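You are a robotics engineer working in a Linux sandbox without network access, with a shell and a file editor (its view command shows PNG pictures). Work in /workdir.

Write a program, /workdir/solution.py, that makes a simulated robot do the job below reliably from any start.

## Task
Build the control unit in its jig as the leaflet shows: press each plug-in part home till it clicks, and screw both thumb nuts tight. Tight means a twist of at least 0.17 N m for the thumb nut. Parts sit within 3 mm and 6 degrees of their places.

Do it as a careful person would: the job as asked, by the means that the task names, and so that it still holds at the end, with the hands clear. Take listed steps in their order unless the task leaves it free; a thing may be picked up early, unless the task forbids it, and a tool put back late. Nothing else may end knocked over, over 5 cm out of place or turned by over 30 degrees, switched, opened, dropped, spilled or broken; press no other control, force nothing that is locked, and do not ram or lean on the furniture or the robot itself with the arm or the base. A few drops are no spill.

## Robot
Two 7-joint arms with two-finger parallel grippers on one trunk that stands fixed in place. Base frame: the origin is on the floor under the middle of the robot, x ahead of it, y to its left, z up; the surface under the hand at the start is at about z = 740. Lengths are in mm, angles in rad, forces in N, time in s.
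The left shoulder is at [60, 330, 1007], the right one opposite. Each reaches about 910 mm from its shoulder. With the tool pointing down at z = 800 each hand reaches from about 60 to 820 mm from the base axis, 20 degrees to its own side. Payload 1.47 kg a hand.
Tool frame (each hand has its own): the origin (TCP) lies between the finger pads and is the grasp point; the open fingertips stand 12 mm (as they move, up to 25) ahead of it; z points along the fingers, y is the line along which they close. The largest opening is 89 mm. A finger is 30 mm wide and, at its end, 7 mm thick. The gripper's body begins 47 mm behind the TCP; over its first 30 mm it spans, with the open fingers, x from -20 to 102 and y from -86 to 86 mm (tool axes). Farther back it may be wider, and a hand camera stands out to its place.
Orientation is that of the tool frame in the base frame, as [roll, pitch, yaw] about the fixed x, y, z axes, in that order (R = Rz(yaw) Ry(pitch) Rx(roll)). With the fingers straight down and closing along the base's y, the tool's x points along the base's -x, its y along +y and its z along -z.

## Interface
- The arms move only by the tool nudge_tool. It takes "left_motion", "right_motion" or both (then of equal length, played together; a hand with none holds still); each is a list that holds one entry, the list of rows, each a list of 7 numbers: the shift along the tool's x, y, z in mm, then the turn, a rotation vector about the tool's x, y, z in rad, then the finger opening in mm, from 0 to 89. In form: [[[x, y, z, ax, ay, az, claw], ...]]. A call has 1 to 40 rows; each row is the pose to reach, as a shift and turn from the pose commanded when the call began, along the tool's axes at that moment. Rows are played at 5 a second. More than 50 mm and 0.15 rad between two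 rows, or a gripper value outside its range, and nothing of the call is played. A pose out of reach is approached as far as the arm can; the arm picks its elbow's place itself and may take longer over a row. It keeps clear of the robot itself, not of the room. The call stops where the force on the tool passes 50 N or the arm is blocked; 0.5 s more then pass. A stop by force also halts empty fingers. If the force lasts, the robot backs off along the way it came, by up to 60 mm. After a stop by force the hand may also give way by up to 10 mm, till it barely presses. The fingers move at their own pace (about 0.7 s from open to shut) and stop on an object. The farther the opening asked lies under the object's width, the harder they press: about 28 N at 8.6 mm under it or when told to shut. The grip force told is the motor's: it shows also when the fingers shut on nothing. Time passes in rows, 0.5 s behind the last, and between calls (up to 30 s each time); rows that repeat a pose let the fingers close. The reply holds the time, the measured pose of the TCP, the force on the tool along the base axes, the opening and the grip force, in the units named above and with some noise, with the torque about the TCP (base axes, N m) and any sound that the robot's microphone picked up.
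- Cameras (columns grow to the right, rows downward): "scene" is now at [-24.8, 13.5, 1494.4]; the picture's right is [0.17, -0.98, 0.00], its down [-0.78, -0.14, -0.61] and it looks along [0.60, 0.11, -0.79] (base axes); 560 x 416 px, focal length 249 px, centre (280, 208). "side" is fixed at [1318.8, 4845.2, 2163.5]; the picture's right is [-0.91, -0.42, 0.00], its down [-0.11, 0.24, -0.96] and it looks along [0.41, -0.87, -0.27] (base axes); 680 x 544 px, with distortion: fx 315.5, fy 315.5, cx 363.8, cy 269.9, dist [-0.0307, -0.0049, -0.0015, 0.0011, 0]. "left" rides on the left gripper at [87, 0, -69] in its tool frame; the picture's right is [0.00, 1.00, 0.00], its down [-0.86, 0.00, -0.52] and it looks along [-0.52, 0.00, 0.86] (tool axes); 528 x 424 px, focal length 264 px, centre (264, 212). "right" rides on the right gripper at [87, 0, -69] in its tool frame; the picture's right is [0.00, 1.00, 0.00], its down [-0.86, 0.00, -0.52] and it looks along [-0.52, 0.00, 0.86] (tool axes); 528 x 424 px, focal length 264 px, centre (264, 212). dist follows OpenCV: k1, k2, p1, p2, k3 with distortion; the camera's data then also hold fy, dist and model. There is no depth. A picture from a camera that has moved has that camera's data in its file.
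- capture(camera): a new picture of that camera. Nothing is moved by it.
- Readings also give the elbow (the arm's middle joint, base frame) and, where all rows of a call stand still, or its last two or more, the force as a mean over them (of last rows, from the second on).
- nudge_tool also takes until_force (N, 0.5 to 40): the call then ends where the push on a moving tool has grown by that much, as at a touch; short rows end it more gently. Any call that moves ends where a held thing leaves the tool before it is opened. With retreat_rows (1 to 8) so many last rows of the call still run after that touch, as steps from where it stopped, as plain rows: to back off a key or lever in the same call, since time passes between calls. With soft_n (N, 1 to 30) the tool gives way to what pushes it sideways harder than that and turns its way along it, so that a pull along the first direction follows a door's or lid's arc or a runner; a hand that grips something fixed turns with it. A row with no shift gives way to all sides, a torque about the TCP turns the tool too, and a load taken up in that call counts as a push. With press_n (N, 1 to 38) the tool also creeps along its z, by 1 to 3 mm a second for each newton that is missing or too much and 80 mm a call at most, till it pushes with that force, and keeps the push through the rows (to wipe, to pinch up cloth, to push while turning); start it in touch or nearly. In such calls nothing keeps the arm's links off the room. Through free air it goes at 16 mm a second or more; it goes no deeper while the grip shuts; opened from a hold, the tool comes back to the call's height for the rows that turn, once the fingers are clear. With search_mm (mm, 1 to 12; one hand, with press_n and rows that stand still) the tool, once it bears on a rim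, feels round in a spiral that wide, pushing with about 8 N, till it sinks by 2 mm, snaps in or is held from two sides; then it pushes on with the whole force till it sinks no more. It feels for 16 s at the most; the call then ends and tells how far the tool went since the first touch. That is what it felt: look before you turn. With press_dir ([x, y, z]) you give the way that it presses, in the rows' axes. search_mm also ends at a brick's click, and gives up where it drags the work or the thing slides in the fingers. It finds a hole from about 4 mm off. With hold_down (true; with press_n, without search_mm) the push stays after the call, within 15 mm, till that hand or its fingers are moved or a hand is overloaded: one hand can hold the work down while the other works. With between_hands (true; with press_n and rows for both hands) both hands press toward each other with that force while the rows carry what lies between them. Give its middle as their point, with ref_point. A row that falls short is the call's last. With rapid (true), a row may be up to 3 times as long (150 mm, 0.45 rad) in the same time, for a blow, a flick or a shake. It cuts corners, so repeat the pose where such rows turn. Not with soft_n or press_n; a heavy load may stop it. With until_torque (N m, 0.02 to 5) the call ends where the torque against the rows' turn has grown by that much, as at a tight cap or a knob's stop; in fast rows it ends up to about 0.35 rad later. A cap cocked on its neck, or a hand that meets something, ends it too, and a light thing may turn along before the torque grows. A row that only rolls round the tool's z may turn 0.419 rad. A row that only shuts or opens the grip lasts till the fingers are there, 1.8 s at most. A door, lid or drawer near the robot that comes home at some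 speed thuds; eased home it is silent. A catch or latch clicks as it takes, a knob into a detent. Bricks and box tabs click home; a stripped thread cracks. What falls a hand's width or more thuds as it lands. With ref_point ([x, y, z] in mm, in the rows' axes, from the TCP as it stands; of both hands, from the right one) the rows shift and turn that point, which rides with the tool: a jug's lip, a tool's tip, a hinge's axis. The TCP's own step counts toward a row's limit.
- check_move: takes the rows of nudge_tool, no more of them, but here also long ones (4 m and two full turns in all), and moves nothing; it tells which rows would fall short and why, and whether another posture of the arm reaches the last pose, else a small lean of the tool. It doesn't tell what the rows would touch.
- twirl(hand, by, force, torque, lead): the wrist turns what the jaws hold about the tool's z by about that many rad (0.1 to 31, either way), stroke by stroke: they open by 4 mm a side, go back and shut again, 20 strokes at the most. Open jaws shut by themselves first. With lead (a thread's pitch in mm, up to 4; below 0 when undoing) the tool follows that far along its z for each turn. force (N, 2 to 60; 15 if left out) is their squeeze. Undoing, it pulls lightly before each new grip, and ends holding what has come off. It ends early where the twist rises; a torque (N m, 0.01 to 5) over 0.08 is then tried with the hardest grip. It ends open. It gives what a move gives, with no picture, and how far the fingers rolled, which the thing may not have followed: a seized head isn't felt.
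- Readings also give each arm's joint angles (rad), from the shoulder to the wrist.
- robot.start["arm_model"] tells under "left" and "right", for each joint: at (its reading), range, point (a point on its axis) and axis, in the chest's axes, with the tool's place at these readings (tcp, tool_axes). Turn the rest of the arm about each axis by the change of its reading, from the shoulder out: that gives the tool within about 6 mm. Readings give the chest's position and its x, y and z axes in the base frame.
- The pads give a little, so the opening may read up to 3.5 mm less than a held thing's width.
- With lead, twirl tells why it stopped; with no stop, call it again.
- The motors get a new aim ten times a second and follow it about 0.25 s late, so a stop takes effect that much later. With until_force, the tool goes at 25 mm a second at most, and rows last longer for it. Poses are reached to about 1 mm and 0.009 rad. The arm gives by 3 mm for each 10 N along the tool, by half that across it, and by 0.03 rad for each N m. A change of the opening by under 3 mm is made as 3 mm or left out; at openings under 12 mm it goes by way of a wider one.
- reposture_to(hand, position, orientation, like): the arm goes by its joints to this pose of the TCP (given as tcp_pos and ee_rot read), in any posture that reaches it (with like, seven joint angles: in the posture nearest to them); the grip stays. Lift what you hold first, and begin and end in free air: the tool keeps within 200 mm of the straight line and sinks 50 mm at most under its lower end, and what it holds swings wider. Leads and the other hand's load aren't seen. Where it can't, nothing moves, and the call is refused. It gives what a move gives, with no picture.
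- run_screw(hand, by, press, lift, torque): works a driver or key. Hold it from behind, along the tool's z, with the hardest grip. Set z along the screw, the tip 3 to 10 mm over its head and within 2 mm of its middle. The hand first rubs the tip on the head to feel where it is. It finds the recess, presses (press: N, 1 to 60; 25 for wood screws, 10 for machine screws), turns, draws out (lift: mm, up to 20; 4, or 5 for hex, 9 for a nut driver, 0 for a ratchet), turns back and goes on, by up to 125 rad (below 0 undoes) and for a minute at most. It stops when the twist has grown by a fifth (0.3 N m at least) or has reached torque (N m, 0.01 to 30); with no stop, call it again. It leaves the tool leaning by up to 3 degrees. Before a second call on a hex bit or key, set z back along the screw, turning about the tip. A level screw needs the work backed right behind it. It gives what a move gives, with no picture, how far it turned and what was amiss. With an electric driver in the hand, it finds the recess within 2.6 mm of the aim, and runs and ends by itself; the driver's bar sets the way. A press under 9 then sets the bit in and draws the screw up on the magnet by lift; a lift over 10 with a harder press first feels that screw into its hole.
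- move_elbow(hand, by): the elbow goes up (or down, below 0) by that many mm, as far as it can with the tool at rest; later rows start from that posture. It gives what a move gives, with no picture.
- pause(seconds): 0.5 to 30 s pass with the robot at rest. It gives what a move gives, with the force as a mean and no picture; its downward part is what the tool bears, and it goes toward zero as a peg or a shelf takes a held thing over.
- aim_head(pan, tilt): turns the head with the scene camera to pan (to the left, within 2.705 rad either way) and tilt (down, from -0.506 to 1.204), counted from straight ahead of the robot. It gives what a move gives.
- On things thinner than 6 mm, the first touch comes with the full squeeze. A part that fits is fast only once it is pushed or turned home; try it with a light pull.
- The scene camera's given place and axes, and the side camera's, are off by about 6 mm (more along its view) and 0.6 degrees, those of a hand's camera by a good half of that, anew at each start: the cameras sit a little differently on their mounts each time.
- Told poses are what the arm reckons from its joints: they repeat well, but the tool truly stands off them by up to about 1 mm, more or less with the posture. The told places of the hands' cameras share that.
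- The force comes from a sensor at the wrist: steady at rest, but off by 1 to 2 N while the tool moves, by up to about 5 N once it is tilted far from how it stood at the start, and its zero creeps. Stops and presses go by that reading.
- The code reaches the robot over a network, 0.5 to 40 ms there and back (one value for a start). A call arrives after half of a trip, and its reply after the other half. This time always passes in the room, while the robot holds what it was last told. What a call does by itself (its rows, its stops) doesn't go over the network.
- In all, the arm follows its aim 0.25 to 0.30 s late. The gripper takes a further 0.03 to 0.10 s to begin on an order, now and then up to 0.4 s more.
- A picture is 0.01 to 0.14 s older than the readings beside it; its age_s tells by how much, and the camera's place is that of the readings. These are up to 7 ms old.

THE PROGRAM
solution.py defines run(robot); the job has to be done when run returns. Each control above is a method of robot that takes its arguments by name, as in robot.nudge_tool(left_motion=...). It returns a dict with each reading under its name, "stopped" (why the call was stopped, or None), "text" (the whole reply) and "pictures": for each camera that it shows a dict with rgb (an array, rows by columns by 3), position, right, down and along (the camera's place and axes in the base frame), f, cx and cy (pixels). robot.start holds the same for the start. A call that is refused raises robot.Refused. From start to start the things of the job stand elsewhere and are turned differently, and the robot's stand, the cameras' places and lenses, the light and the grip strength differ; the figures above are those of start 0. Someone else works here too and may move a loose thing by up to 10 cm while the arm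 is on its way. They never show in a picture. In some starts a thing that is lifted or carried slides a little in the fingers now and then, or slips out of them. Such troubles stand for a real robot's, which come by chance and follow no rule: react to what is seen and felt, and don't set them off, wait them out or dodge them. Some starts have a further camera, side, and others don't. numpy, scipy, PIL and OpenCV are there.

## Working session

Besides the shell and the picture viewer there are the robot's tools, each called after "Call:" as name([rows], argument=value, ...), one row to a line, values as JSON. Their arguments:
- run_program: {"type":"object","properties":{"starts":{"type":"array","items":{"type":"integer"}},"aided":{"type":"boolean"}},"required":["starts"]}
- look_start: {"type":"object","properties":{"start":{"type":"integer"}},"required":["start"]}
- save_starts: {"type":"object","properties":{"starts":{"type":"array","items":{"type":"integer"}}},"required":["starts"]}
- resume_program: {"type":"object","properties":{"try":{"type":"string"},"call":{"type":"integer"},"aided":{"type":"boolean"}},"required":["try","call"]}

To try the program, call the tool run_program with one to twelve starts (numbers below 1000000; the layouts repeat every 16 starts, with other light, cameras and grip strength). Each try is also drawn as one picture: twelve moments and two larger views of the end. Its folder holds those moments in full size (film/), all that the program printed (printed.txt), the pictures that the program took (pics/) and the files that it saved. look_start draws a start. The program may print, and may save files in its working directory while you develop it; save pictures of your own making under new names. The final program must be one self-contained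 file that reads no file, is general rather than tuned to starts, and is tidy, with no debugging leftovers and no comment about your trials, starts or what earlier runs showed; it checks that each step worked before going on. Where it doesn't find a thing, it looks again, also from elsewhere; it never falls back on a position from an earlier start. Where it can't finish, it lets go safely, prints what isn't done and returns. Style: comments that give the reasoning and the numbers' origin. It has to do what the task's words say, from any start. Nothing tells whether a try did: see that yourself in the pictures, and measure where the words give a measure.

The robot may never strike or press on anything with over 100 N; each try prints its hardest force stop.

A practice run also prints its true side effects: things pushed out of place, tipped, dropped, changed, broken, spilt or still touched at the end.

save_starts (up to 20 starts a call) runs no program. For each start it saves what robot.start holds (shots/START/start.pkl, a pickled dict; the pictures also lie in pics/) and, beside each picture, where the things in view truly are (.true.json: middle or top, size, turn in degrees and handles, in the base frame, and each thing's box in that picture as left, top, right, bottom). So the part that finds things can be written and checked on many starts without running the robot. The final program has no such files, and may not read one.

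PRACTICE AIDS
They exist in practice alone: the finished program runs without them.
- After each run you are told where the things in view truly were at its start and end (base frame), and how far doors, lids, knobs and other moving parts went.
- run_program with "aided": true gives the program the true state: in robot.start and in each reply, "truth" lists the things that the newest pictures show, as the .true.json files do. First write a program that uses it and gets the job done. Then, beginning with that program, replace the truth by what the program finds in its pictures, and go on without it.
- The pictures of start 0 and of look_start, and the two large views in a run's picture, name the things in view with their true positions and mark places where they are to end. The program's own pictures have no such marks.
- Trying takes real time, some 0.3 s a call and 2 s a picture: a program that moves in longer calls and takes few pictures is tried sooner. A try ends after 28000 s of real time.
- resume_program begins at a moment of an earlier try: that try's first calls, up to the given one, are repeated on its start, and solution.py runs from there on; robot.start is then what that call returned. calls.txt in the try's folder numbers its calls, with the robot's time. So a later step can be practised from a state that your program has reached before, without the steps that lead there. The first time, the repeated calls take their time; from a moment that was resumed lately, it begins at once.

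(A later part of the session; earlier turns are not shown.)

```bash
cd /workdir; cat src/00_head.py src/10_geom.py src/20_models.py
```

```text
"""Build the control unit in its jig."""
import copy
import functools
import itertools

import cv2
import numpy as np
from scipy.spatial import ConvexHull
from scipy.spatial.transform import Rotation


# ---------------------------------------------------------------------------
# Geometry. Poses are 4 x 4 matrices; lengths are in mm, angles in rad.
# ---------------------------------------------------------------------------
X, Y, Z = np.eye(3)


def turn(rotvec):
    return cv2.Rodrigues(np.asarray(rotvec, float))[0]


def rotvec(R):
    return Rotation.from_matrix(R[:3, :3]).as_rotvec()


def pose(p=(0, 0, 0), R=np.eye(3)):
    T = np.eye(4)
    T[:3, :3], T[:3, 3] = R[:3, :3], p
    return T


def spin(vector):
    return pose(R=turn(vector))


def inv(T):
    return pose(-T[:3, :3].T @ T[:3, 3], T[:3, :3].T)


def at(T, points):
    return np.asarray(points, float) @ T[:3, :3].T + T[:3, 3]


def norm(v):
    return np.linalg.norm(v, axis=-1)


def unit(v):
    return v / np.maximum(norm(v), 1e-9)[..., None]


def heading(v):
    return np.arctan2(v[1], v[0])


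def towards(yaw):
    return np.array([np.cos(yaw), np.sin(yaw), 0.0])


def wrap(angle):
    return (angle + np.pi) % (2 * np.pi) - np.pi


def align(a, b):
    """The smallest rotation that takes direction a to direction b."""
    axis = np.cross(a, b)
    return turn(unit(axis) * np.arctan2(norm(axis), a @ b))


def about(point, R):
    return pose(point - R @ point, R)


def apart(A, B):
    """Distance and angle between two poses."""
    return norm(A[:3, 3] - B[:3, 3]), norm(rotvec(A[:3, :3].T @ B[:3, :3]))


def between(A, B, share):
    """The pose that lies this share of the straight way from A to B."""
    step = inv(A) @ B
    return A @ pose(step[:3, 3] * share, turn(rotvec(step) * share))


def frame(x, z):
    """The rotation with this z axis whose x axis lies nearest to x."""
    y = unit(np.cross(z, x))
    return np.c_[np.cross(y, unit(z)), y, unit(z)]


def down(yaw, pitch=0.0):
    """A tool that points down, its camera toward yaw, its fingers pitched that way."""
    return frame(towards(yaw), -Z) @ turn(pitch * Y)


def box(x, y, wide, deep, low, high, bevel=0.0):
    """Corners of an upright box with its middle over (x, y)."""
    half = np.array([wide, deep, high - low]) / 2
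    insets = bevel * (1 - np.eye(3)) if bevel else np.zeros((1, 3))
    signs = np.array(list(itertools.product((-1, 1), repeat=3)))
    return (signs[:, None] * (half - insets)).reshape(-1, 3) + [x, y, (low + high) / 2]


def rod(x, y, diameter, low, high, bevel=0.0, sides=16):
    """Corners of a prism that stands for an upright cylinder."""
    angle = np.arange(sides) * 2 * np.pi / sides
    grow = 2 / (1 + np.cos(np.pi / sides))        # the same mean radius as the circle
    rings = {(bevel, low), (0.0, low + bevel), (0.0, high - bevel), (bevel, high)}
    return np.vstack([np.c_[x + (diameter / 2 - inset) * grow * np.cos(angle),
                            y + (diameter / 2 - inset) * grow * np.sin(angle),
                            np.full(sides, z)] for inset, z in sorted(rings)])


class Shape:
    """A rigid body made of convex solids, each given as (colour, corners)."""

    def __init__(self, solids):
        self.colours = [colour for colour, _ in solids]
        self.corners = [corners for _, corners in solids]
        self.points = np.vstack(self.corners)
        self.low, self.high = self.points.min(0), self.points.max(0)
        self.middle = (self.low + self.high) / 2
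        self.radius = norm(self.points - self.middle).max()
        self.centres = np.array([c.mean(0) for c in self.corners])
        self.radii = np.array([norm(c - c.mean(0)).max() for c in self.corners])
        self.planes, edges, owners = [], [], []
        for index, corners in enumerate(self.corners):
            hull = ConvexHull(corners)
            faces = hull.equations
            first = (abs(faces[:, None] - faces).max(2) < 1e-5).argmax(1)
            self.planes.append(faces[np.unique(first)])
            for i, k in zip(*np.nonzero(first[:, None] < first[hull.neighbors])):
                a, b = corners[np.delete(hull.simplices[i], k)]
                edges.append((a, b, faces[i, :3], faces[hull.neighbors[i, k], :3]))
                owners.append(index)
        self.edges, self.owners = np.array(edges), np.array(owners)

    def skin(self):
        """Points all over the surface, too close for a finger to pass between."""
        points = []
        for corners in self.corners:
            spacing = np.clip(np.ptp(corners, axis=0).max() / 50, 2.5, 8)
            for triangle in corners[ConvexHull(corners).simplices]:
                count = int(norm(triangle - np.roll(triangle, 1, 0)).max() / spacing) + 1
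                i, k = np.tril_indices(count + 1)
                points.append(np.c_[count - i, i - k, k] / count @ triangle)
                cells = np.round(points[-1] / spacing * 1.5)
                points[-1] = points[-1][np.unique(cells, axis=0, return_index=True)[1]]
        return np.unique(np.vstack(points + [self.points]).round(2), axis=0)

    def cast(self, origin, rays):
        """First hit of each ray, in ray lengths, and the solid hit (-1: none)."""
        depth, solid = np.full(len(rays), np.inf), np.full(len(rays), -1)
        to = self.centres - origin
        near = (to ** 2).sum(1) - (unit(rays) @ to.T) ** 2 <= self.radii ** 2 + 1e-6
        for index in np.flatnonzero(near.any(0)):
            chosen, planes = np.flatnonzero(near[:, index]), self.planes[index]
            slope = planes[:, :3] @ rays[chosen].T + 1e-12
            cut = -(planes[:, :3] @ origin + planes[:, 3])[:, None] / slope
            enter = np.where(slope < 0, cut, 0).max(0)
            leave = np.where(slope > 0, cut, np.inf).min(0)
            hit = (enter < leave) & (enter < depth[chosen])
            depth[chosen[hit]], solid[chosen[hit]] = enter[hit], index
        return depth, solid

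    def distance(self, points, limit):
        """How near the points come to the body (below 0: inside), up to limit."""
        points = points[((points > self.low - limit) & (points < self.high + limit)).all(1)]
        if not len(points):
            return limit
        spread = ((points ** 2).sum(1)[:, None] - 2 * points @ self.centres.T
                  + (self.centres ** 2).sum(1))
        near = spread < (self.radii + limit) ** 2
        for index in np.flatnonzero(near.any(0)):
            planes = self.planes[index]
            heights = planes[:, :3] @ points[near[:, index]].T + planes[:, 3:]
            limit = min(limit, heights.max(0).min())
        return limit


# ---------------------------------------------------------------------------
# The gripper, in its tool frame.
# ---------------------------------------------------------------------------
CAMERA = pose([87, 0, -69], Rotation.from_euler("xyz", [-0.5435, 0, np.pi / 2]).as_matrix())


def tip(gap):
    """How far the fingertips stand ahead of the TCP; they swing on 55 mm links."""
    return np.sqrt(55 ** 2 - (gap / 2 - 9) ** 2) - 29.8


def finger_plate(y0, y1, width, back, front, corner):
    rim = [(side * (width / 2 - corner * (1 - np.cos(a))), front - corner * (1 - np.sin(a)))
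           for side in (-1, 1) for a in (0, np.pi / 4, np.pi / 2)]
    rim += [(-width / 2, back), (width / 2, back)]
    return np.array([(x, y, z) for x, z in rim for y in (y0, y1)])


@functools.lru_cache(64)
def fingers(gap):
    """Pad, plate and rib of both fingers, as measured in close pictures."""
    end, y = tip(gap), gap / 2 - 0.1
    layers = ((0, 1.9, 29.3, 1.0, 3), (1.9, 6.9, 31.4, 0, 3), (6.9, 13.9, 15, 8.1, 4.6))
    return Shape([("black", finger_plate(side * (y + inner), side * (y + outer), width,
                                         end - 44, end - short, corner))
                  for side in (-1, 1) for inner, outer, width, short, corner in layers])


@functools.lru_cache(64)
def knuckles(gap):
    """A block around all that lies between the fingers and the gripper's body."""
    return Shape([(None, np.vstack([box(0, 0, 33, gap + 60, -47, tip(gap) - 37),
                                    box(0, 0, 36, 172, -80, -37)]))])


@functools.lru_cache(256)
def hand_hull(gap, with_fingers=True):
    """The room that the hand takes."""
    end = tip(gap)
    layers = [(33, 20, 38)] + [(31.4, 7, 0), (15, 14, 7.5)] * with_fingers
    solids = [box(0, side * (gap + thick) / 2, width, thick, -47, end - short)
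              for side in (-1, 1) for width, thick, short in layers]
    solids += [np.vstack([box(0, 0, 16, gap + 40, -47, end - 36),
                          box(0, 0, 36, 125 + gap / 2, -80, -45)]),
               np.vstack([box(0, 0, 40, 110, -50, -47), box(0, 0, 80, 130, -150, -85)]),
               box(61, 0, 82, 46, -100, -47),     # the camera and its bracket
               rod(0, 0, 100, -300, -150, sides=8)]
    return Shape([(None, corners) for corners in solids])


# ---------------------------------------------------------------------------
# The things of the job. All sizes were measured in calibrated pictures from
# several sides. The unit's frame has x to the right as seen from its labelled
# front, y to its back and z up.
# ---------------------------------------------------------------------------
SIDES = (-1, 1)
STUDS = [(-84, 5), (84, 5)]
RELAY_SOCKETS = [(-67.5, 48), (-22.5, 48), (22.5, 48), (67.5, 48)]
FUSE_SOCKETS = [(-77.8, -42.2), (-51.2, -42.2), (-24.6, -42.2), (2, -42.2)]
LINK_SOCKETS = [(40, -42.4), (76, -42.4)]
CAPACITOR_SOCKETS = [(-55.4, 2), (-27.6, 2)]
MODULE_SOCKET = (46, 2)
TRANSFORMER = (2.4, 2)
CASE_FLOOR, POST_TOP, CASE_RIM, STUD_TOP = 11, 20, 26, 75

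JIG = Shape(
    [("grey", box(0, 0, 252, 195.5, 0, 8)), ("grey", box(0, 0, 206, 150, 8, CASE_FLOOR)),
     ("label", box(0, -91, 68.5, 11.2, 7.5, 8.1))]
    + [("grey", box(s * 103.3, 0, 3, 154, 8, CASE_RIM)) for s in SIDES]
    + [("grey", box(0, s * 75.5, 209.6, 3, 8, CASE_RIM)) for s in SIDES]
    + [("post", rod(s * x, y, 14, CASE_FLOOR, POST_TOP)) for s in SIDES
       for x, y in ((88, 50), (88, -50), (30, 50), (30, -50), STUDS[1])]
    + [("steel", rod(x, y, 4.8, POST_TOP, STUD_TOP, 1, 8)) for x, y in STUDS]
    + [("black", box(s * 50, -82.5, 33.5, 11, 11.5, 25.3, 1)) for s in SIDES]
    + [("stop", box(s * 109.3, t * 70.5, 6.6, 30, 8, 16)) for s in SIDES for t in SIDES]
    + [("stop", box(s * 97.6, t * 82.2, 30, 6.6, 8, 16)) for s in SIDES for t in SIDES]
    + [("nest", box(s * 21.8, t * 12.8, 2, 10, CASE_FLOOR, 14)) for s in SIDES for t in SIDES]
    + [("nest", box(s * 17.8, t * 16.8, 10, 2, CASE_FLOOR, 14)) for s in SIDES for t in SIDES])

TRAY = Shape(
    [("grey", box(0, 0, 260, 240, 0, 6)), ("label", box(0, -111.5, 68.5, 11.2, 5.5, 6.1))]
    + [("holder", box(x, 29, 30, 30, 6, 17.3)) for x in (-90, -30, 30, 90)]
    + [("holder", box(x, -30.5, 15.5, 33.3, 6, 16.3)) for x in (-100, -50)]
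    + [("holder", box(x, -85, 7.4, 22.2, 6, 13.7)) for x in (-105, -65, -25, 15)]
    + [("holder", box(80, -85, 43.7, 9, 6, 13.7))]
    + [("holder", rod(x, 89, 4, 6, 20, sides=8)) for x in (-105, -65)])

# An A3 sheet that leans back; its frame lies in the middle of its lower edge.
SHEET = pose([0, 0, 4], turn(X * np.radians(60.5)))
LEAFLET = Shape([("grey", at(SHEET, box(0, 149.5, 420, 299, -2, 0)))])

BOARD = Shape(
    [("board", box(0, 0, 195.4, 137.4, 0, 2.2)),
     ("dark", box(*TRANSFORMER, 22.5, 22, 2.2, 21.5)),
     ("yellow", box(*TRANSFORMER, 24.2, 12.1, 3, 24.4)),
     ("dark", box(*MODULE_SOCKET, 43.6, 9.8, 2.2, 10.1))]
    + [("white", box(x, y, 29.7, 30.2, 2.2, 13.2)) for x, y in RELAY_SOCKETS]
    + [("white", rod(x, y, 23.8, 2.2, 10.2)) for x, y in CAPACITOR_SOCKETS]
    + [("dark", box(x, y, 7.4, 22.3, 2.2, 10.1)) for x, y in FUSE_SOCKETS]
    + [("dark", box(x, y, 15.7, 33.3, 2.2, 12)) for x, y in LINK_SOCKETS]
    + [("gold", rod(x, y, 9, 1.5, 2.25)) for x, y in STUDS])

COVER = Shape(
    [("black", box(0, 0, 209.6, 153.4, 0, 41.2)), ("black", box(0, 5, 80, 15, 41.2, 57.5)),
     ("white", box(0, -44, 90.3, 30.2, 40.5, 41.3)), ("yellow", box(0, -68, 180, 6.6, 40.5, 41.3))]
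    + [("hole", rod(x, y, 6.7, 40.5, 41.25)) for x, y in STUDS])

# How a small part can rest. Its frame lies in the middle of its top, z up.
UPRIGHT, X_UP, Y_UP, OVERTURNED = (turn(axis * np.pi / 2) for axis in (0 * X, -Y, X, 2 * X))


class Kind:
    """A sort of part. body is the box (x, y, height) that fingers may take it by,
    top the middle of that box's top, and bite how far down they take it to fit it.
    rests holds its usual ways to lie, rare the others."""

    def __init__(self, name, count, shape, body, bite, rests=(), rare=(), round_=False,
                 two_way=False, top=(0, 0, 0)):
        self.name, self.count, self.shape, self.bite = name, count, shape, bite
        self.body, self.top = np.array(body, float), np.array(top, float)
        self.rests, self.rare, self.round, self.two_way = list(rests), list(rare), round_, two_way
        self.colour, self.height = shape.colours[0], top[2] - shape.low[2]
        self.large = shape.radius > 100


def fuse(colour):
    solids = [(colour, box(0, 0, 4.9, 18.9, -2, 0, 0.4)),
              (colour, box(0, 0, 4.5, 18.6, -12.4, -1, 0.4))]
    solids += [("tin", box(0, s * 4.65, 0.8, 5.2, -19, -12.4, 0.3)) for s in SIDES]
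    return Kind(colour + " fuse", 1, Shape(solids), (4.8, 18.8, 12.4), 6.2,
                [X_UP], [UPRIGHT, Y_UP, OVERTURNED])


def relay(colour, count):
    solids = [(colour, box(0, 0, 27.8, 27.8, -25, 0, 1.6))]
    solids += [("yellow", box(s * 8.1, 0, 1.3, 18.4, -34.7, -25, 0.3)) for s in SIDES]
    return Kind(colour + " relay", count, Shape(solids), (28, 28, 25), 12,
                [X_UP, Y_UP], [UPRIGHT, OVERTURNED])


FUSES = [fuse(colour) for colour in ("yellow", "red", "green", "blue")]
RELAYS = BLACK_RELAY, ORANGE_RELAY = relay("black", 3), relay("orange", 1)
COPPER = Kind("copper block", 1, Shape([("orange", box(0, 0, 40, 30, -8, 0, 0.6))]),
              (40, 30, 8), 4.6, [UPRIGHT], [X_UP, Y_UP], two_way=True)
MODULE = Kind("logic module", 1,
              Shape([("purple", box(0, 0, 39.6, 9, -27, 0, 1.5)),
                     ("yellow", box(0, 0, 34, 1.6, -33.8, -27, 0.5)),
                     ("label", box(0, 0, 29.3, 9.1, -19.3, -4.7))]),
              (40, 9, 27), 13, [Y_UP], [UPRIGHT, X_UP, OVERTURNED])
CAPACITOR = Kind("capacitor", 2,
                 Shape([("blue", rod(0, 0, 17.6, -32, 0, 1)), ("tin", rod(0, 0, 14, -1, 0.1))]),
                 (18, 18, 32), 15, [X_UP, UPRIGHT], [OVERTURNED], round_=True)
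LINK = Kind("bus link", 2,
            Shape([("orange", box(0, 0, 8.4, 30.5, -12.1, -2.2, 0.5)),
                   ("white", box(0, 0, 12.1, 21, -13, 0, 1.5))]
                  + [("orange", box(0, s * 13.1, 6.5, 1.2, -21.9, -12.1, 0.3)) for s in SIDES]),
            (12, 30.5, 12.5), 6.2, [X_UP], [UPRIGHT, OVERTURNED, Y_UP])
SPACER = Kind("spacer", 2,
              Shape([("white", rod(0, 0, 14, -42, 0)), ("hole", rod(0, 0, 5.6, -42.05, 0.05))]),
              (14, 14, 42), 18, [UPRIGHT, X_UP], round_=True, two_way=True)
NUT = Kind("thumb nut", 2,
           Shape([("yellow", rod(0, 0, 24.4, -14, 0)), ("hole", rod(0, 0, 5, -14.05, 0.05))]),
           (24.4, 24.4, 14), 10, [UPRIGHT], [X_UP], round_=True, two_way=True)
KINDS = [MODULE, BLACK_RELAY, ORANGE_RELAY, COPPER, CAPACITOR, NUT, LINK, *FUSES, SPACER]

# The board is taken by its transformer, the cover by its handle.
POWER_BOARD = Kind("power board", 1, BOARD, (24.2, 22, 22), 18, top=(*TRANSFORMER, 24.4))
UNIT_COVER = Kind("cover", 1, COVER, (80, 15, 16), 13.5, top=(0, 5, 57.5))
```

```bash
cd /workdir; cat src/30_vision.py src/35_find.py
```

```text
# ---------------------------------------------------------------------------
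# Seeing: colours propose where a thing is, its edges say exactly where.
# ---------------------------------------------------------------------------
# Ranges of hue (degrees), saturation and brightness (the mat's is 1) of the
# materials, once a picture is balanced on the mat.
COLOURS = {
    "mat": ((190, 214), (0.2, 0.8), (0.25, 2)),
    "blue": ((216, 239), (0.45, 2), (0.18, 9)),
    "purple": ((242, 280), (0.33, 2), (0.2, 9)),
    "red": ((-18, 9), (0.42, 2), (0.2, 9)),
    "orange": ((10, 32), (0.33, 2), (0.12, 9)),
    "yellow": ((33, 70), (0.32, 2), (0.12, 9)),
    "green": ((110, 143), (0.45, 2), (0.3, 9)),
    "board": ((130, 170), (0.2, 2), (0.15, 9)),
    "black": (None, (-1, 0.5), (-1, 0.46)),
    "hole": (None, (-1, 2), (-1, 0.6)),
    "white": (None, (-1, 0.24), (0.6, 9)),
    "grey": (None, (-1, 0.2), (0.4, 9)),
}
MAT_RGB = np.array([0.52, 0.78, 1.0])


def sample(image, pixels):
    flat = pixels.reshape(len(pixels), -1, 2).astype(np.float32)
    values = cv2.remap(image, flat, None, cv2.INTER_LINEAR, borderMode=cv2.BORDER_REPLICATE)
    return values.reshape(pixels.shape[:-1] + image.shape[2:])


def balance(views):
    """The gains that give the blue mat its standard colour in these views."""
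    few = np.vstack([cv2.blur(view.raw, (3, 3))[::4, ::4] for view in views]).astype(np.float32)
    hue, sat, val = cv2.split(cv2.cvtColor(few, cv2.COLOR_RGB2HSV))
    mat = few[(abs(hue - 205) < 20) & (sat > 0.25) & (sat < 0.8) & (val > 50)]
    return MAT_RGB / np.median(mat[mat[:, 2] >= np.percentile(mat[:, 2], 30)], 0)


class View:
    """One picture, its camera's pose, and the bodies that hide parts of it."""

    def __init__(self, picture, T, blockers=(), gain=np.full(3, 1 / 160)):
        self.picture, self.T, self.blockers, self.gain = picture, T, list(blockers), gain
        self.raw, self.f = picture["rgb"], picture["f"]
        self.centre = np.array([picture["cx"], picture["cy"]]) - 0.5
        self.size = np.array(self.raw.shape[1::-1])
        self.maps = {}

    @property
    def rgb(self):
        if "rgb" not in self.maps:
            self.maps["rgb"] = cv2.GaussianBlur((self.raw * self.gain).astype(np.float32), (0, 0), 0.6)
        return self.maps["rgb"]

    @property
    def edges(self):
        """Per pixel: 0 where the picture is even or only grainy, 1 at a clear edge."""
        if "edges" not in self.maps:
            slope = norm(np.dstack(np.gradient(cv2.GaussianBlur(self.rgb, (0, 0), 0.6), axis=(0, 1))))
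            self.maps["edges"] = np.clip((slope - 0.025) / 0.07, 0, 1)
        return self.maps["edges"]

    def odds(self, colour):
        """Per pixel: +1 well inside the colour's ranges, -1 well outside."""
        if colour not in self.maps:
            hue, sat, val = cv2.split(cv2.cvtColor(self.rgb, cv2.COLOR_RGB2HSV))
            sat = sat * val / (val + 0.04)        # grain makes dark pixels look tinted
            hues, sats, vals = COLOURS[colour]
            inside = [(sat - sats[0]) / 0.08, (sats[1] - sat) / 0.08,
                      (val - vals[0]) / 0.07, (vals[1] - val) / 0.07]
            if hues:
                off = abs((hue - sum(hues) / 2 + 180) % 360 - 180)
                inside.append(((hues[1] - hues[0]) / 2 - off) / 3)
            self.maps[colour] = np.clip(np.min(inside, 0), -1, 1)
        return self.maps[colour]

    def moved(self, motion):
        """The same view, carried along with all that it shows."""
        other = copy.copy(self)
        other.T = motion @ self.T
        other.blockers = [(shape, motion @ T) for shape, T in self.blockers]
        return other

    def remounted(self, change, gain):
        """The same picture, taken by a camera that sits and sees a little differently."""
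        return View(self.picture, self.T @ change, self.blockers, gain)

    def behind(self, bodies):
        """The same view, with more bodies that hide parts of it."""
        other = copy.copy(self)
        other.blockers = self.blockers + list(bodies)
        return other

    def pixels(self, points):
        local = (points - self.T[:3, 3]) @ self.T[:3, :3]
        return local[..., :2] / np.maximum(local[..., 2:], 1.0) * self.f + self.centre

    def rays(self, pixels):
        flat = (np.asarray(pixels, float) - self.centre) / self.f
        return flat @ self.T[:3, :2].T + self.T[:3, 2]

    def ground(self, pixels, z):
        rays = self.rays(pixels)
        return self.T[:3, 3] + rays * (z - self.T[2, 3]) / np.minimum(rays[..., 2:], -1e-3)

    def sees(self, points, border=3):
        pixels = self.pixels(points)
        seen = ((pixels > border) & (pixels < self.size - 1 - border)).all(1)
        for shape, T in self.blockers:
            eye = at(inv(T), self.T[:3, 3])
            seen &= shape.cast(eye, at(inv(T), points) - eye)[0] > 0.997
        return seen


def outline(shape, T, view, spacing=2.5, creases=False):
    """Visible points on a body's contours: place, outward normal in the
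    picture, and the solid they belong to."""
    eye = at(inv(T), view.T[:3, 3])
    a, b, left, right = shape.edges.transpose(1, 0, 2)
    facing = [(side * (eye - a)).sum(1) > 0 for side in (left, right)]
    contour = facing[0] != facing[1]
    wanted = contour | (creases & facing[0] & ((left * right).sum(1) < 0.5))
    length = np.minimum(norm(view.pixels(at(T, b)) - view.pixels(at(T, a))), 600) * wanted
    ends = np.cumsum(length)
    marks = np.arange(spacing / 2, ends[-1], spacing)
    edge = np.searchsorted(ends, marks)
    along = (b - a)[edge]
    local = b[edge] - along * ((ends[edge] - marks) / length[edge])[:, None]
    ray = local - eye
    out = unit(np.cross(along, ray))
    out *= np.sign((out * (left + right)[edge]).sum(1))[:, None]
    out *= norm(ray)[:, None] / view.f            # about one pixel
    count = len(local)
    depth, solid = shape.cast(eye, np.vstack([ray + 0.05 * out, ray + 1.2 * out]))
    colours = np.array(shape.colours + ["air"])
    owner = shape.owners[edge]
    keep = depth[:count] > 0.997
    keep &= ~contour[edge] | (colours[solid[count:]] != colours[owner]) | creases
    points, out = at(T, local[keep]), out[keep] @ T[:3, :3].T
    seen = view.sees(np.vstack([points - 1.5 * out, points + 1.5 * out])).reshape(2, -1).all(0)
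    normals = unit(out[seen] @ view.T[:3, :2])
    return points[seen], normals, np.where(contour[edge], owner, -1)[keep][seen]


def find_edges(view, pixels, normals, colours, reach):
    """Search along the normals for the likeliest step of colour. Returns its
    offset in pixels and a weight from 0 (nothing there) to 1."""
    steps = np.arange(-reach - 1.5, reach + 1.6, 0.5)
    line = pixels[:, None] + steps[:, None] * normals[:, None]
    side = (normals[:, ::-1] * [1, -1])[:, None]
    profile = sum(sample(view.rgb, line + k * side) for k in (-1, 0, 1)) / 3
    slope = norm(profile[:, 2:] - profile[:, :-2])
    before, peak, after = slope[:, :-2], slope[:, 1:-1], slope[:, 2:]
    steps = steps[2:-2]
    strength = peak / (peak + 0.07)               # 0.07 a pixel: a faint but true edge
    score = np.log(peak + 0.02) - 0.8 * (steps / reach) ** 2
    for colour in set(colours) & set(COLOURS):
        # The body's own colour should end at the step.
        own = colours == colour
        score[own] += 0.25 * np.cumsum(sample(view.odds(colour), line[own]), 1)[:, 2:-2]
    crest = (peak >= before) & (peak > after)
    best = (np.arange(len(pixels)), np.where(crest, score, -99).argmax(1))
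    bend = np.maximum(2 * peak - before - after, 1e-6)[best]
    offset = steps[best[1]] + np.clip(0.25 * (after - before)[best] / bend, -0.25, 0.25)
    return offset, strength[best] ** 2 * crest[best]


def edge_rows(shape, T, view, pivot, reach, spacing, creases):
    """For each contour point: how it moves in the picture as the body shifts and
    turns about pivot, how far off the edge lies, and how clear that edge is."""
    points, normals, owners = outline(shape, T, view, spacing, creases)
    if not len(points):
        return np.zeros((0, 6)), np.zeros(0), np.zeros(0)
    pixels = view.pixels(points)
    colours = np.array(shape.colours + ["crease"])[owners]
    offsets, weights = find_edges(view, pixels, normals, colours, reach)
    shift = np.stack([((view.pixels(points + 0.01 * axis) - pixels) * normals).sum(1) * 100
                      for axis in (X, Y, Z)], 1)
    return np.c_[shift, np.cross(points - pivot, shift)], offsets, weights


def robust_step(rows, reach, slack, moved):
    """Least squares that sheds stray edges. Also returns the support: the share
    of the contour that then lies on a clear edge."""
    slopes, offsets, weights = (np.concatenate(column) for column in zip(*rows))
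    stiffness, step = np.diag(1 / np.square(slack)), np.zeros(len(slack))
    if len(offsets) < 8:
        return step, 0.0
    for scale in np.geomspace(reach, max(0.2 * reach, 0.45), 4):
        trust = weights / (1 + ((offsets - slopes @ step) / scale) ** 2) ** 2
        normal = slopes.T @ (slopes * trust[:, None]) + stiffness
        step = np.linalg.solve(normal, slopes.T @ (trust * offsets) - stiffness @ moved)
    return step, np.mean(weights * np.exp(-((offsets - slopes @ step) / 0.8) ** 2))


class Fit:
    """The pose that lays a body's contours on the edges in the views.

    slack holds how far the pose may be off along and about the axes of the
    views' frame; reaches is the search range (pixels) of each round."""

    def __init__(self, shape, T, views, slack, reaches=(4, 3, 2, 1.5), spacing=2.5,
                 creases=False):
        self.T, moved = T, np.zeros(6)
        for reach in reaches:
            pivot = at(self.T, shape.middle)
            rows = [edge_rows(shape, self.T, view, pivot, reach, spacing, creases) for view in views]
            step, self.support = robust_step(rows, reach, slack, moved)
            moved += step
            self.T = pose(step[:3]) @ about(pivot, turn(step[3:])) @ self.T

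class Plan:
    """A grid over the bench, on which the views are laid together."""

    def __init__(self, low, high, cell):
        axes = [np.arange(a, b, cell) for a, b in zip(low[:2], high[:2])]
        self.cell, self.xy = cell, np.stack(np.meshgrid(*axes, indexing="ij"), -1)

    def points(self, z):
        return np.dstack([self.xy, np.broadcast_to(z, self.xy.shape[:2])])

    def holds(self, point):
        return bool(((point[:2] >= self.xy[0, 0]) & (point[:2] <= self.xy[-1, -1])).all())

    def blend(self, views, z, image_of, hidden=()):
        """The mean over the views of image_of(view) at height z, 0 where unseen.
        Steep views count most. hidden lists the corners of solids to leave out."""
        points, total, weight = self.points(z), 0.0, 1e-2
        for view in views:
            free = np.zeros(view.size[::-1], np.float32)
            free[2:-2, 2:-2] = 1
            own = [at(T, corners) for shape, T in view.blockers for corners in shape.corners]
            for corners in own + list(hidden):
                pixels = np.clip(view.pixels(corners), -20000, 20000).astype(np.int32)
                cv2.fillConvexPoly(free, cv2.convexHull(pixels), 0)
            pixels, steep = view.pixels(points), unit(view.T[:3, 3] - points)[..., 2]
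            share = sample(cv2.erode(free, np.ones((7, 7))), pixels) * steep ** 6
            total = total + share * sample(image_of(view), pixels)
            weight = weight + share
        return (total / weight).astype(np.float32)

    def colour(self, views, z, colour):
        return self.blend(views, z, lambda view: view.odds(colour))

    def blur(self, values, width):
        return cv2.GaussianBlur(values, (0, 0), width / self.cell)

    def peaks(self, values, least, spacing):
        """Places of the local maxima, highest first."""
        values, found = np.where(values < cv2.dilate(values, np.ones((3, 3))), least, values), []
        while values.max() > least and len(found) < 30:
            found.append(self.xy[np.unravel_index(values.argmax(), values.shape)])
            values[norm(self.xy - found[-1]) < spacing] = least
        return found


def best_views(views, point, count, border=25):
    seeing = [view for view in views if view.sees(np.array([point]), border)[0]]
    return sorted(seeing, key=lambda view: norm(view.T[:3, 3] - point))[:count]


FLAT_SLACK = (5, 5, 1, 0.001, 0.001, 0.05)


def find_large(shape, views, plan, table, height, yaws):
    """Match the top view of a large thing, with mat around it, against the
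    plan; its edges then decide between the best matches."""
    half = int(shape.radius / plan.cell) + 5
    grid = Plan([-half * plan.cell] * 2, [(half + 0.5) * plan.cell] * 2, plan.cell).points(0)
    colours = sorted(set(shape.colours) & set(COLOURS))
    maps = {colour: np.pad(plan.colour(views, table + height, colour), half)
            for colour in colours + ["mat"]}
    matches = []
    for yaw in yaws:
        solid = shape.cast(1e5 * Z, grid.reshape(-1, 3) @ turn(yaw * Z) - 1e5 * Z)[1]
        labels = np.array(shape.colours + ["air"])[solid].reshape(grid.shape[:2])
        body = (labels != "air").astype(np.uint8)
        labels[cv2.dilate(body, np.ones((9, 9))) > body] = "mat"
        score = sum(cv2.matchTemplate(maps[c], (labels == c).astype(np.float32), cv2.TM_CCORR)
                    / np.sqrt((labels == c).sum() + 1) for c in maps)
        matches += [(score[tuple(np.round((xy - plan.xy[0, 0]) / plan.cell).astype(int))],
                     pose([*xy, table], turn(yaw * Z)))
                    for xy in plan.peaks(score, score.max() * 0.7, 100)[:2]]
    fits = []
    for T in distinct(matches, 4, 40, 0.5):
        chosen = best_views(views, at(T, shape.middle), 5)
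        if chosen:
            fits.append(Fit(shape, T, chosen, FLAT_SLACK, (9, 6, 4, 2, 1.5), 6, True))
    return max(fits, key=lambda fit: fit.support, default=None)


def find_leaflet(views, plan, table):
    """The leaflet is paper up to its lower and side edges, with mat seen beyond them."""
    def border(inset):
        foot = [(x, inset, 0) for x in np.linspace(-200, 200, 14)]
        return at(SHEET, foot + [(s * (210 - inset), y, 0) for s in SIDES for y in range(10, 130, 20)])

    matches = []
    for yaw in np.radians(np.arange(-126, -53, 3)):
        R, score = turn(yaw * Z), 0.0
        for view, (inset, colour) in itertools.product(views, ((5, "grey"), (-8, "mat"))):
            pixels = view.pixels(plan.points(table)[:, :, None] + border(inset) @ R.T)
            inside = ((pixels > 0) & (pixels < view.size)).all(-1)
            score = score + (sample(view.odds(colour), pixels) * inside).sum(-1)
        matches += [(score.max(), pose([*xy, table], R)) for xy in plan.peaks(score, 0, 1000)]
    fits = [Fit(LEAFLET, T, views, FLAT_SLACK, (9, 6, 4, 2, 1.5), 6)
            for T in distinct(matches, 3, 10, 0.04)]
    return max(fits, key=lambda fit: fit.support, default=None)


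def distinct(matches, count, distance, angle):
    """The poses of the best (score, pose) matches that differ from each other."""
    kept = []
    for _, T in sorted(matches, key=lambda match: -match[0]):
        if all(np.greater(apart(T, other), (distance, angle)).any() for other in kept):
            kept.append(T)
        if len(kept) == count:
            break
    return kept


def paint(shape, T, view, pixels):
    """The colour that the body shows at each of a grid of pixels."""
    solid = shape.cast(at(inv(T), view.T[:3, 3]), view.rays(pixels.reshape(-1, 2)) @ T[:3, :3])[1]
    return np.array(shape.colours + ["air"])[solid].reshape(pixels.shape[:2])


class Patch:
    """A square of one view around a small part, about 28 cells to the part."""

    def __init__(self, shape, middle, view, span=0.0):
        self.shape, self.view, self.half = shape, view, 17
        self.centre = view.pixels(middle)
        across = unit(np.cross(middle - view.T[:3, 3], view.T[:3, :2].T))
        self.step = norm(view.pixels(middle + shape.radius * across) - self.centre).max() / 14
        self.extra = int(np.ceil(1.5 * span * 14 / shape.radius))
        wide = self._grid(self.half + self.extra)
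        along = unit(view.rays(wide.reshape(-1, 2))) * norm(middle - view.T[:3, 3])
        self.seen = view.sees(view.T[:3, 3] + along).reshape(wide.shape[:2])
        self.odds = {colour: sample(view.odds(colour), wide) * self.seen
                     for colour in set(shape.colours) & set(COLOURS)}
        if "white" in self.odds:                  # on the pale tray, white proves nothing
            border = np.r_[self.odds["white"][[0, -1]].ravel(), self.odds["white"][:, [0, -1]].ravel()]
            self.odds["white"] = np.minimum(self.odds["white"], 1 - np.mean(border > 0)).astype(np.float32)
        self.edges = sample(view.edges, wide) * self.seen

    def _grid(self, half):
        steps = np.arange(-half, half + 1) * self.step
        return self.centre + np.stack(np.meshgrid(steps, steps), -1)

    def match(self, T, edge_weight=1.0):
        """For each shift, the cells that have the part's colours less those
        that haven't, and the part's area. Its main colour should also stop
        at its outline and at its labels and bare metal."""
        labels = paint(self.shape, T, self.view, self._grid(self.half))
        known, body = np.isin(labels, list(self.odds)), (labels != "air").astype(np.uint8)
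        rim = (cv2.dilate(body, np.ones((5, 5))) > 0) & ~known
        masks = [(odds, labels == colour) for colour, odds in self.odds.items()]
        masks.append((-np.maximum(self.odds[self.shape.colours[0]], 0), rim))
        main = (labels == self.shape.colours[0]).astype(np.uint8)
        masks.append((self.edges, cv2.morphologyEx(main, cv2.MORPH_GRADIENT, np.ones((3, 3)))
                      * edge_weight / 2))
        return sum(cv2.matchTemplate(odds, mask.astype(np.float32), cv2.TM_CCORR)
                   for odds, mask in masks), known.sum()

    def shifts(self, points):
        return (self.view.pixels(points) - self.centre) / self.step + self.extra


LOOSE_SLACK = (3, 3, 2, 0.15, 0.15, 0.2)


class Sighting(Fit):
    """A fit of a small part, rated by its edges and its colours together."""

    def __init__(self, kind, T, views, slack=LOOSE_SLACK, reaches=(4, 3, 2, 1.5)):
        super().__init__(kind.shape, T, views, slack, reaches, 2.0)
        self.kind, self.middle = kind, at(self.T, kind.shape.middle)
        matches = [Patch(kind.shape, self.middle, view).match(self.T, 0) for view in views]
        self.colour = sum(score[0, 0] for score, _ in matches) / max(sum(a for _, a in matches), 1)
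        self.rating = self.support + 0.5 * self.colour

    def overlaps(self, other):
        """Whether the two claim the same place, as seen from above."""
        level = pose(Z * (self.middle[2] - other.middle[2]))
        step = inv(self.T) @ level @ other.T
        ours, theirs = self.kind.shape, other.kind.shape
        return norm(self.middle - other.middle) < 45 and any(
            ((points > shape.low) & (points < shape.high)).all(1).mean() > 0.15
            for shape, points in ((ours, at(step, theirs.skin)), (theirs, at(inv(step), ours.skin))))


def orientations(kind, rest):
    standing = abs(rest[2, 2]) > 0.5
    full = 1 if standing and kind.round else 180 if standing or kind.two_way else 360
    return [turn(yaw * Z) @ rest for yaw in np.radians(np.arange(0, full, 15))]


def match_poses(kind, rotations, middle, floor, views, span):
    """The best place within span of middle for each rotation, as (score, pose)."""
    shape = kind.shape
    patches = [Patch(shape, middle, view, span + 6) for view in views]
    steps = np.linspace(-span, span, 2 * int(span / 1.2) + 1)
    offsets = np.stack(np.meshgrid(steps, steps, [0, 3, 6, 10]), -1).reshape(len(steps), -1, 3)
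    matches = []
    for R in rotations:
        resting = floor - ((shape.points - shape.middle) @ R[2]).min()
        places = offsets + [middle[0], middle[1], resting]
        score = -offsets[..., 2] * len(views)     # most parts lie on the floor
        for patch in patches:
            score = score + sample(patch.match(pose(middle - R @ shape.middle, R))[0],
                                   patch.shifts(places))
        best = np.unravel_index(score.argmax(), score.shape)
        matches.append((score[best], pose(places[best] - R @ shape.middle, R)))
    return matches


def settled(kind, T, floor):
    """The pose nearest to T in which the part lies flat on the floor."""
    R = T[:3, :3]
    up = max(np.r_[R.T, -R.T], key=lambda axis: axis[2])
    if kind.round:
        up = R[:, 2] * np.sign(R[2, 2]) if abs(R[2, 2]) > 0.7 else unit(Z - R[2, 2] * R[:, 2])
    T = about(at(T, kind.shape.middle), align(up, Z)) @ T
    return pose(Z * (floor - at(T, kind.shape.points)[:, 2].min())) @ T


def best_of(sightings):
    return max(sightings, key=lambda sighting: sighting.rating)


def settle_on(part, floors, views):
    """Fit a part anew. Its ends, or a relay's sides, may look much alike, so each
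    is tried; and it lies flat unless it clearly leans and has something to lean on."""
    kind, found = part.kind, []
    swaps = [0 * X] + [np.pi * X] * (not kind.two_way) + [np.pi / 2 * Z] * (kind in RELAYS)
    for swap in swaps:
        T = part.T @ about(-Z * kind.body[2] / 2, turn(swap))
        leaning = Sighting(kind, T, views, reaches=(3, 2, 1.5))
        leaning.rating -= 0.05 if np.ptp(floors) > 2 else 0.2
        lowest = at(leaning.T, kind.shape.points)[:, 2].min()
        flat = settled(kind, leaning.T, floors[abs(floors - lowest).argmin()])
        found += [leaning, Sighting(kind, flat, views, (3, 3, 0.3, 0.001, 0.001, 0.2), (3, 2, 1.5))]
    return best_of(found)


def sight(kind, xy, floors, views, span=10):
    """The likeliest pose of a part of this kind near xy, however it lies.
    floors holds the heights of what is under that place."""
    floor = np.percentile(floors, 25)
    middle, found = np.array([*xy[:2], floor + kind.body.min() / 2]), []
    for rest in kind.rests + kind.rare:
        usual = any(rest is other for other in kind.rests)
        matches = match_poses(kind, orientations(kind, rest), middle, floor, views, span)
        found.append(best_of(Sighting(kind, T, views) for T in distinct(matches, 1 + 2 * usual, 8, 0.4)))
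        found[-1].rating -= 0.06 * (not usual)
    best = best_of(found)
    if best.rating < 0.2:
        return best
    if np.ptp(floors) > 2:
        leans = [turn(0.4 * towards(yaw)) @ best.T[:3, :3] for yaw in np.arange(8) * np.pi / 4]
        rivals = distinct(match_poses(kind, leans, best.middle, floor, views, 4), 3, 8, 0.4)
        best = best_of([best] + [Sighting(kind, T, views) for T in rivals])
    return settle_on(best, floors, views)
```

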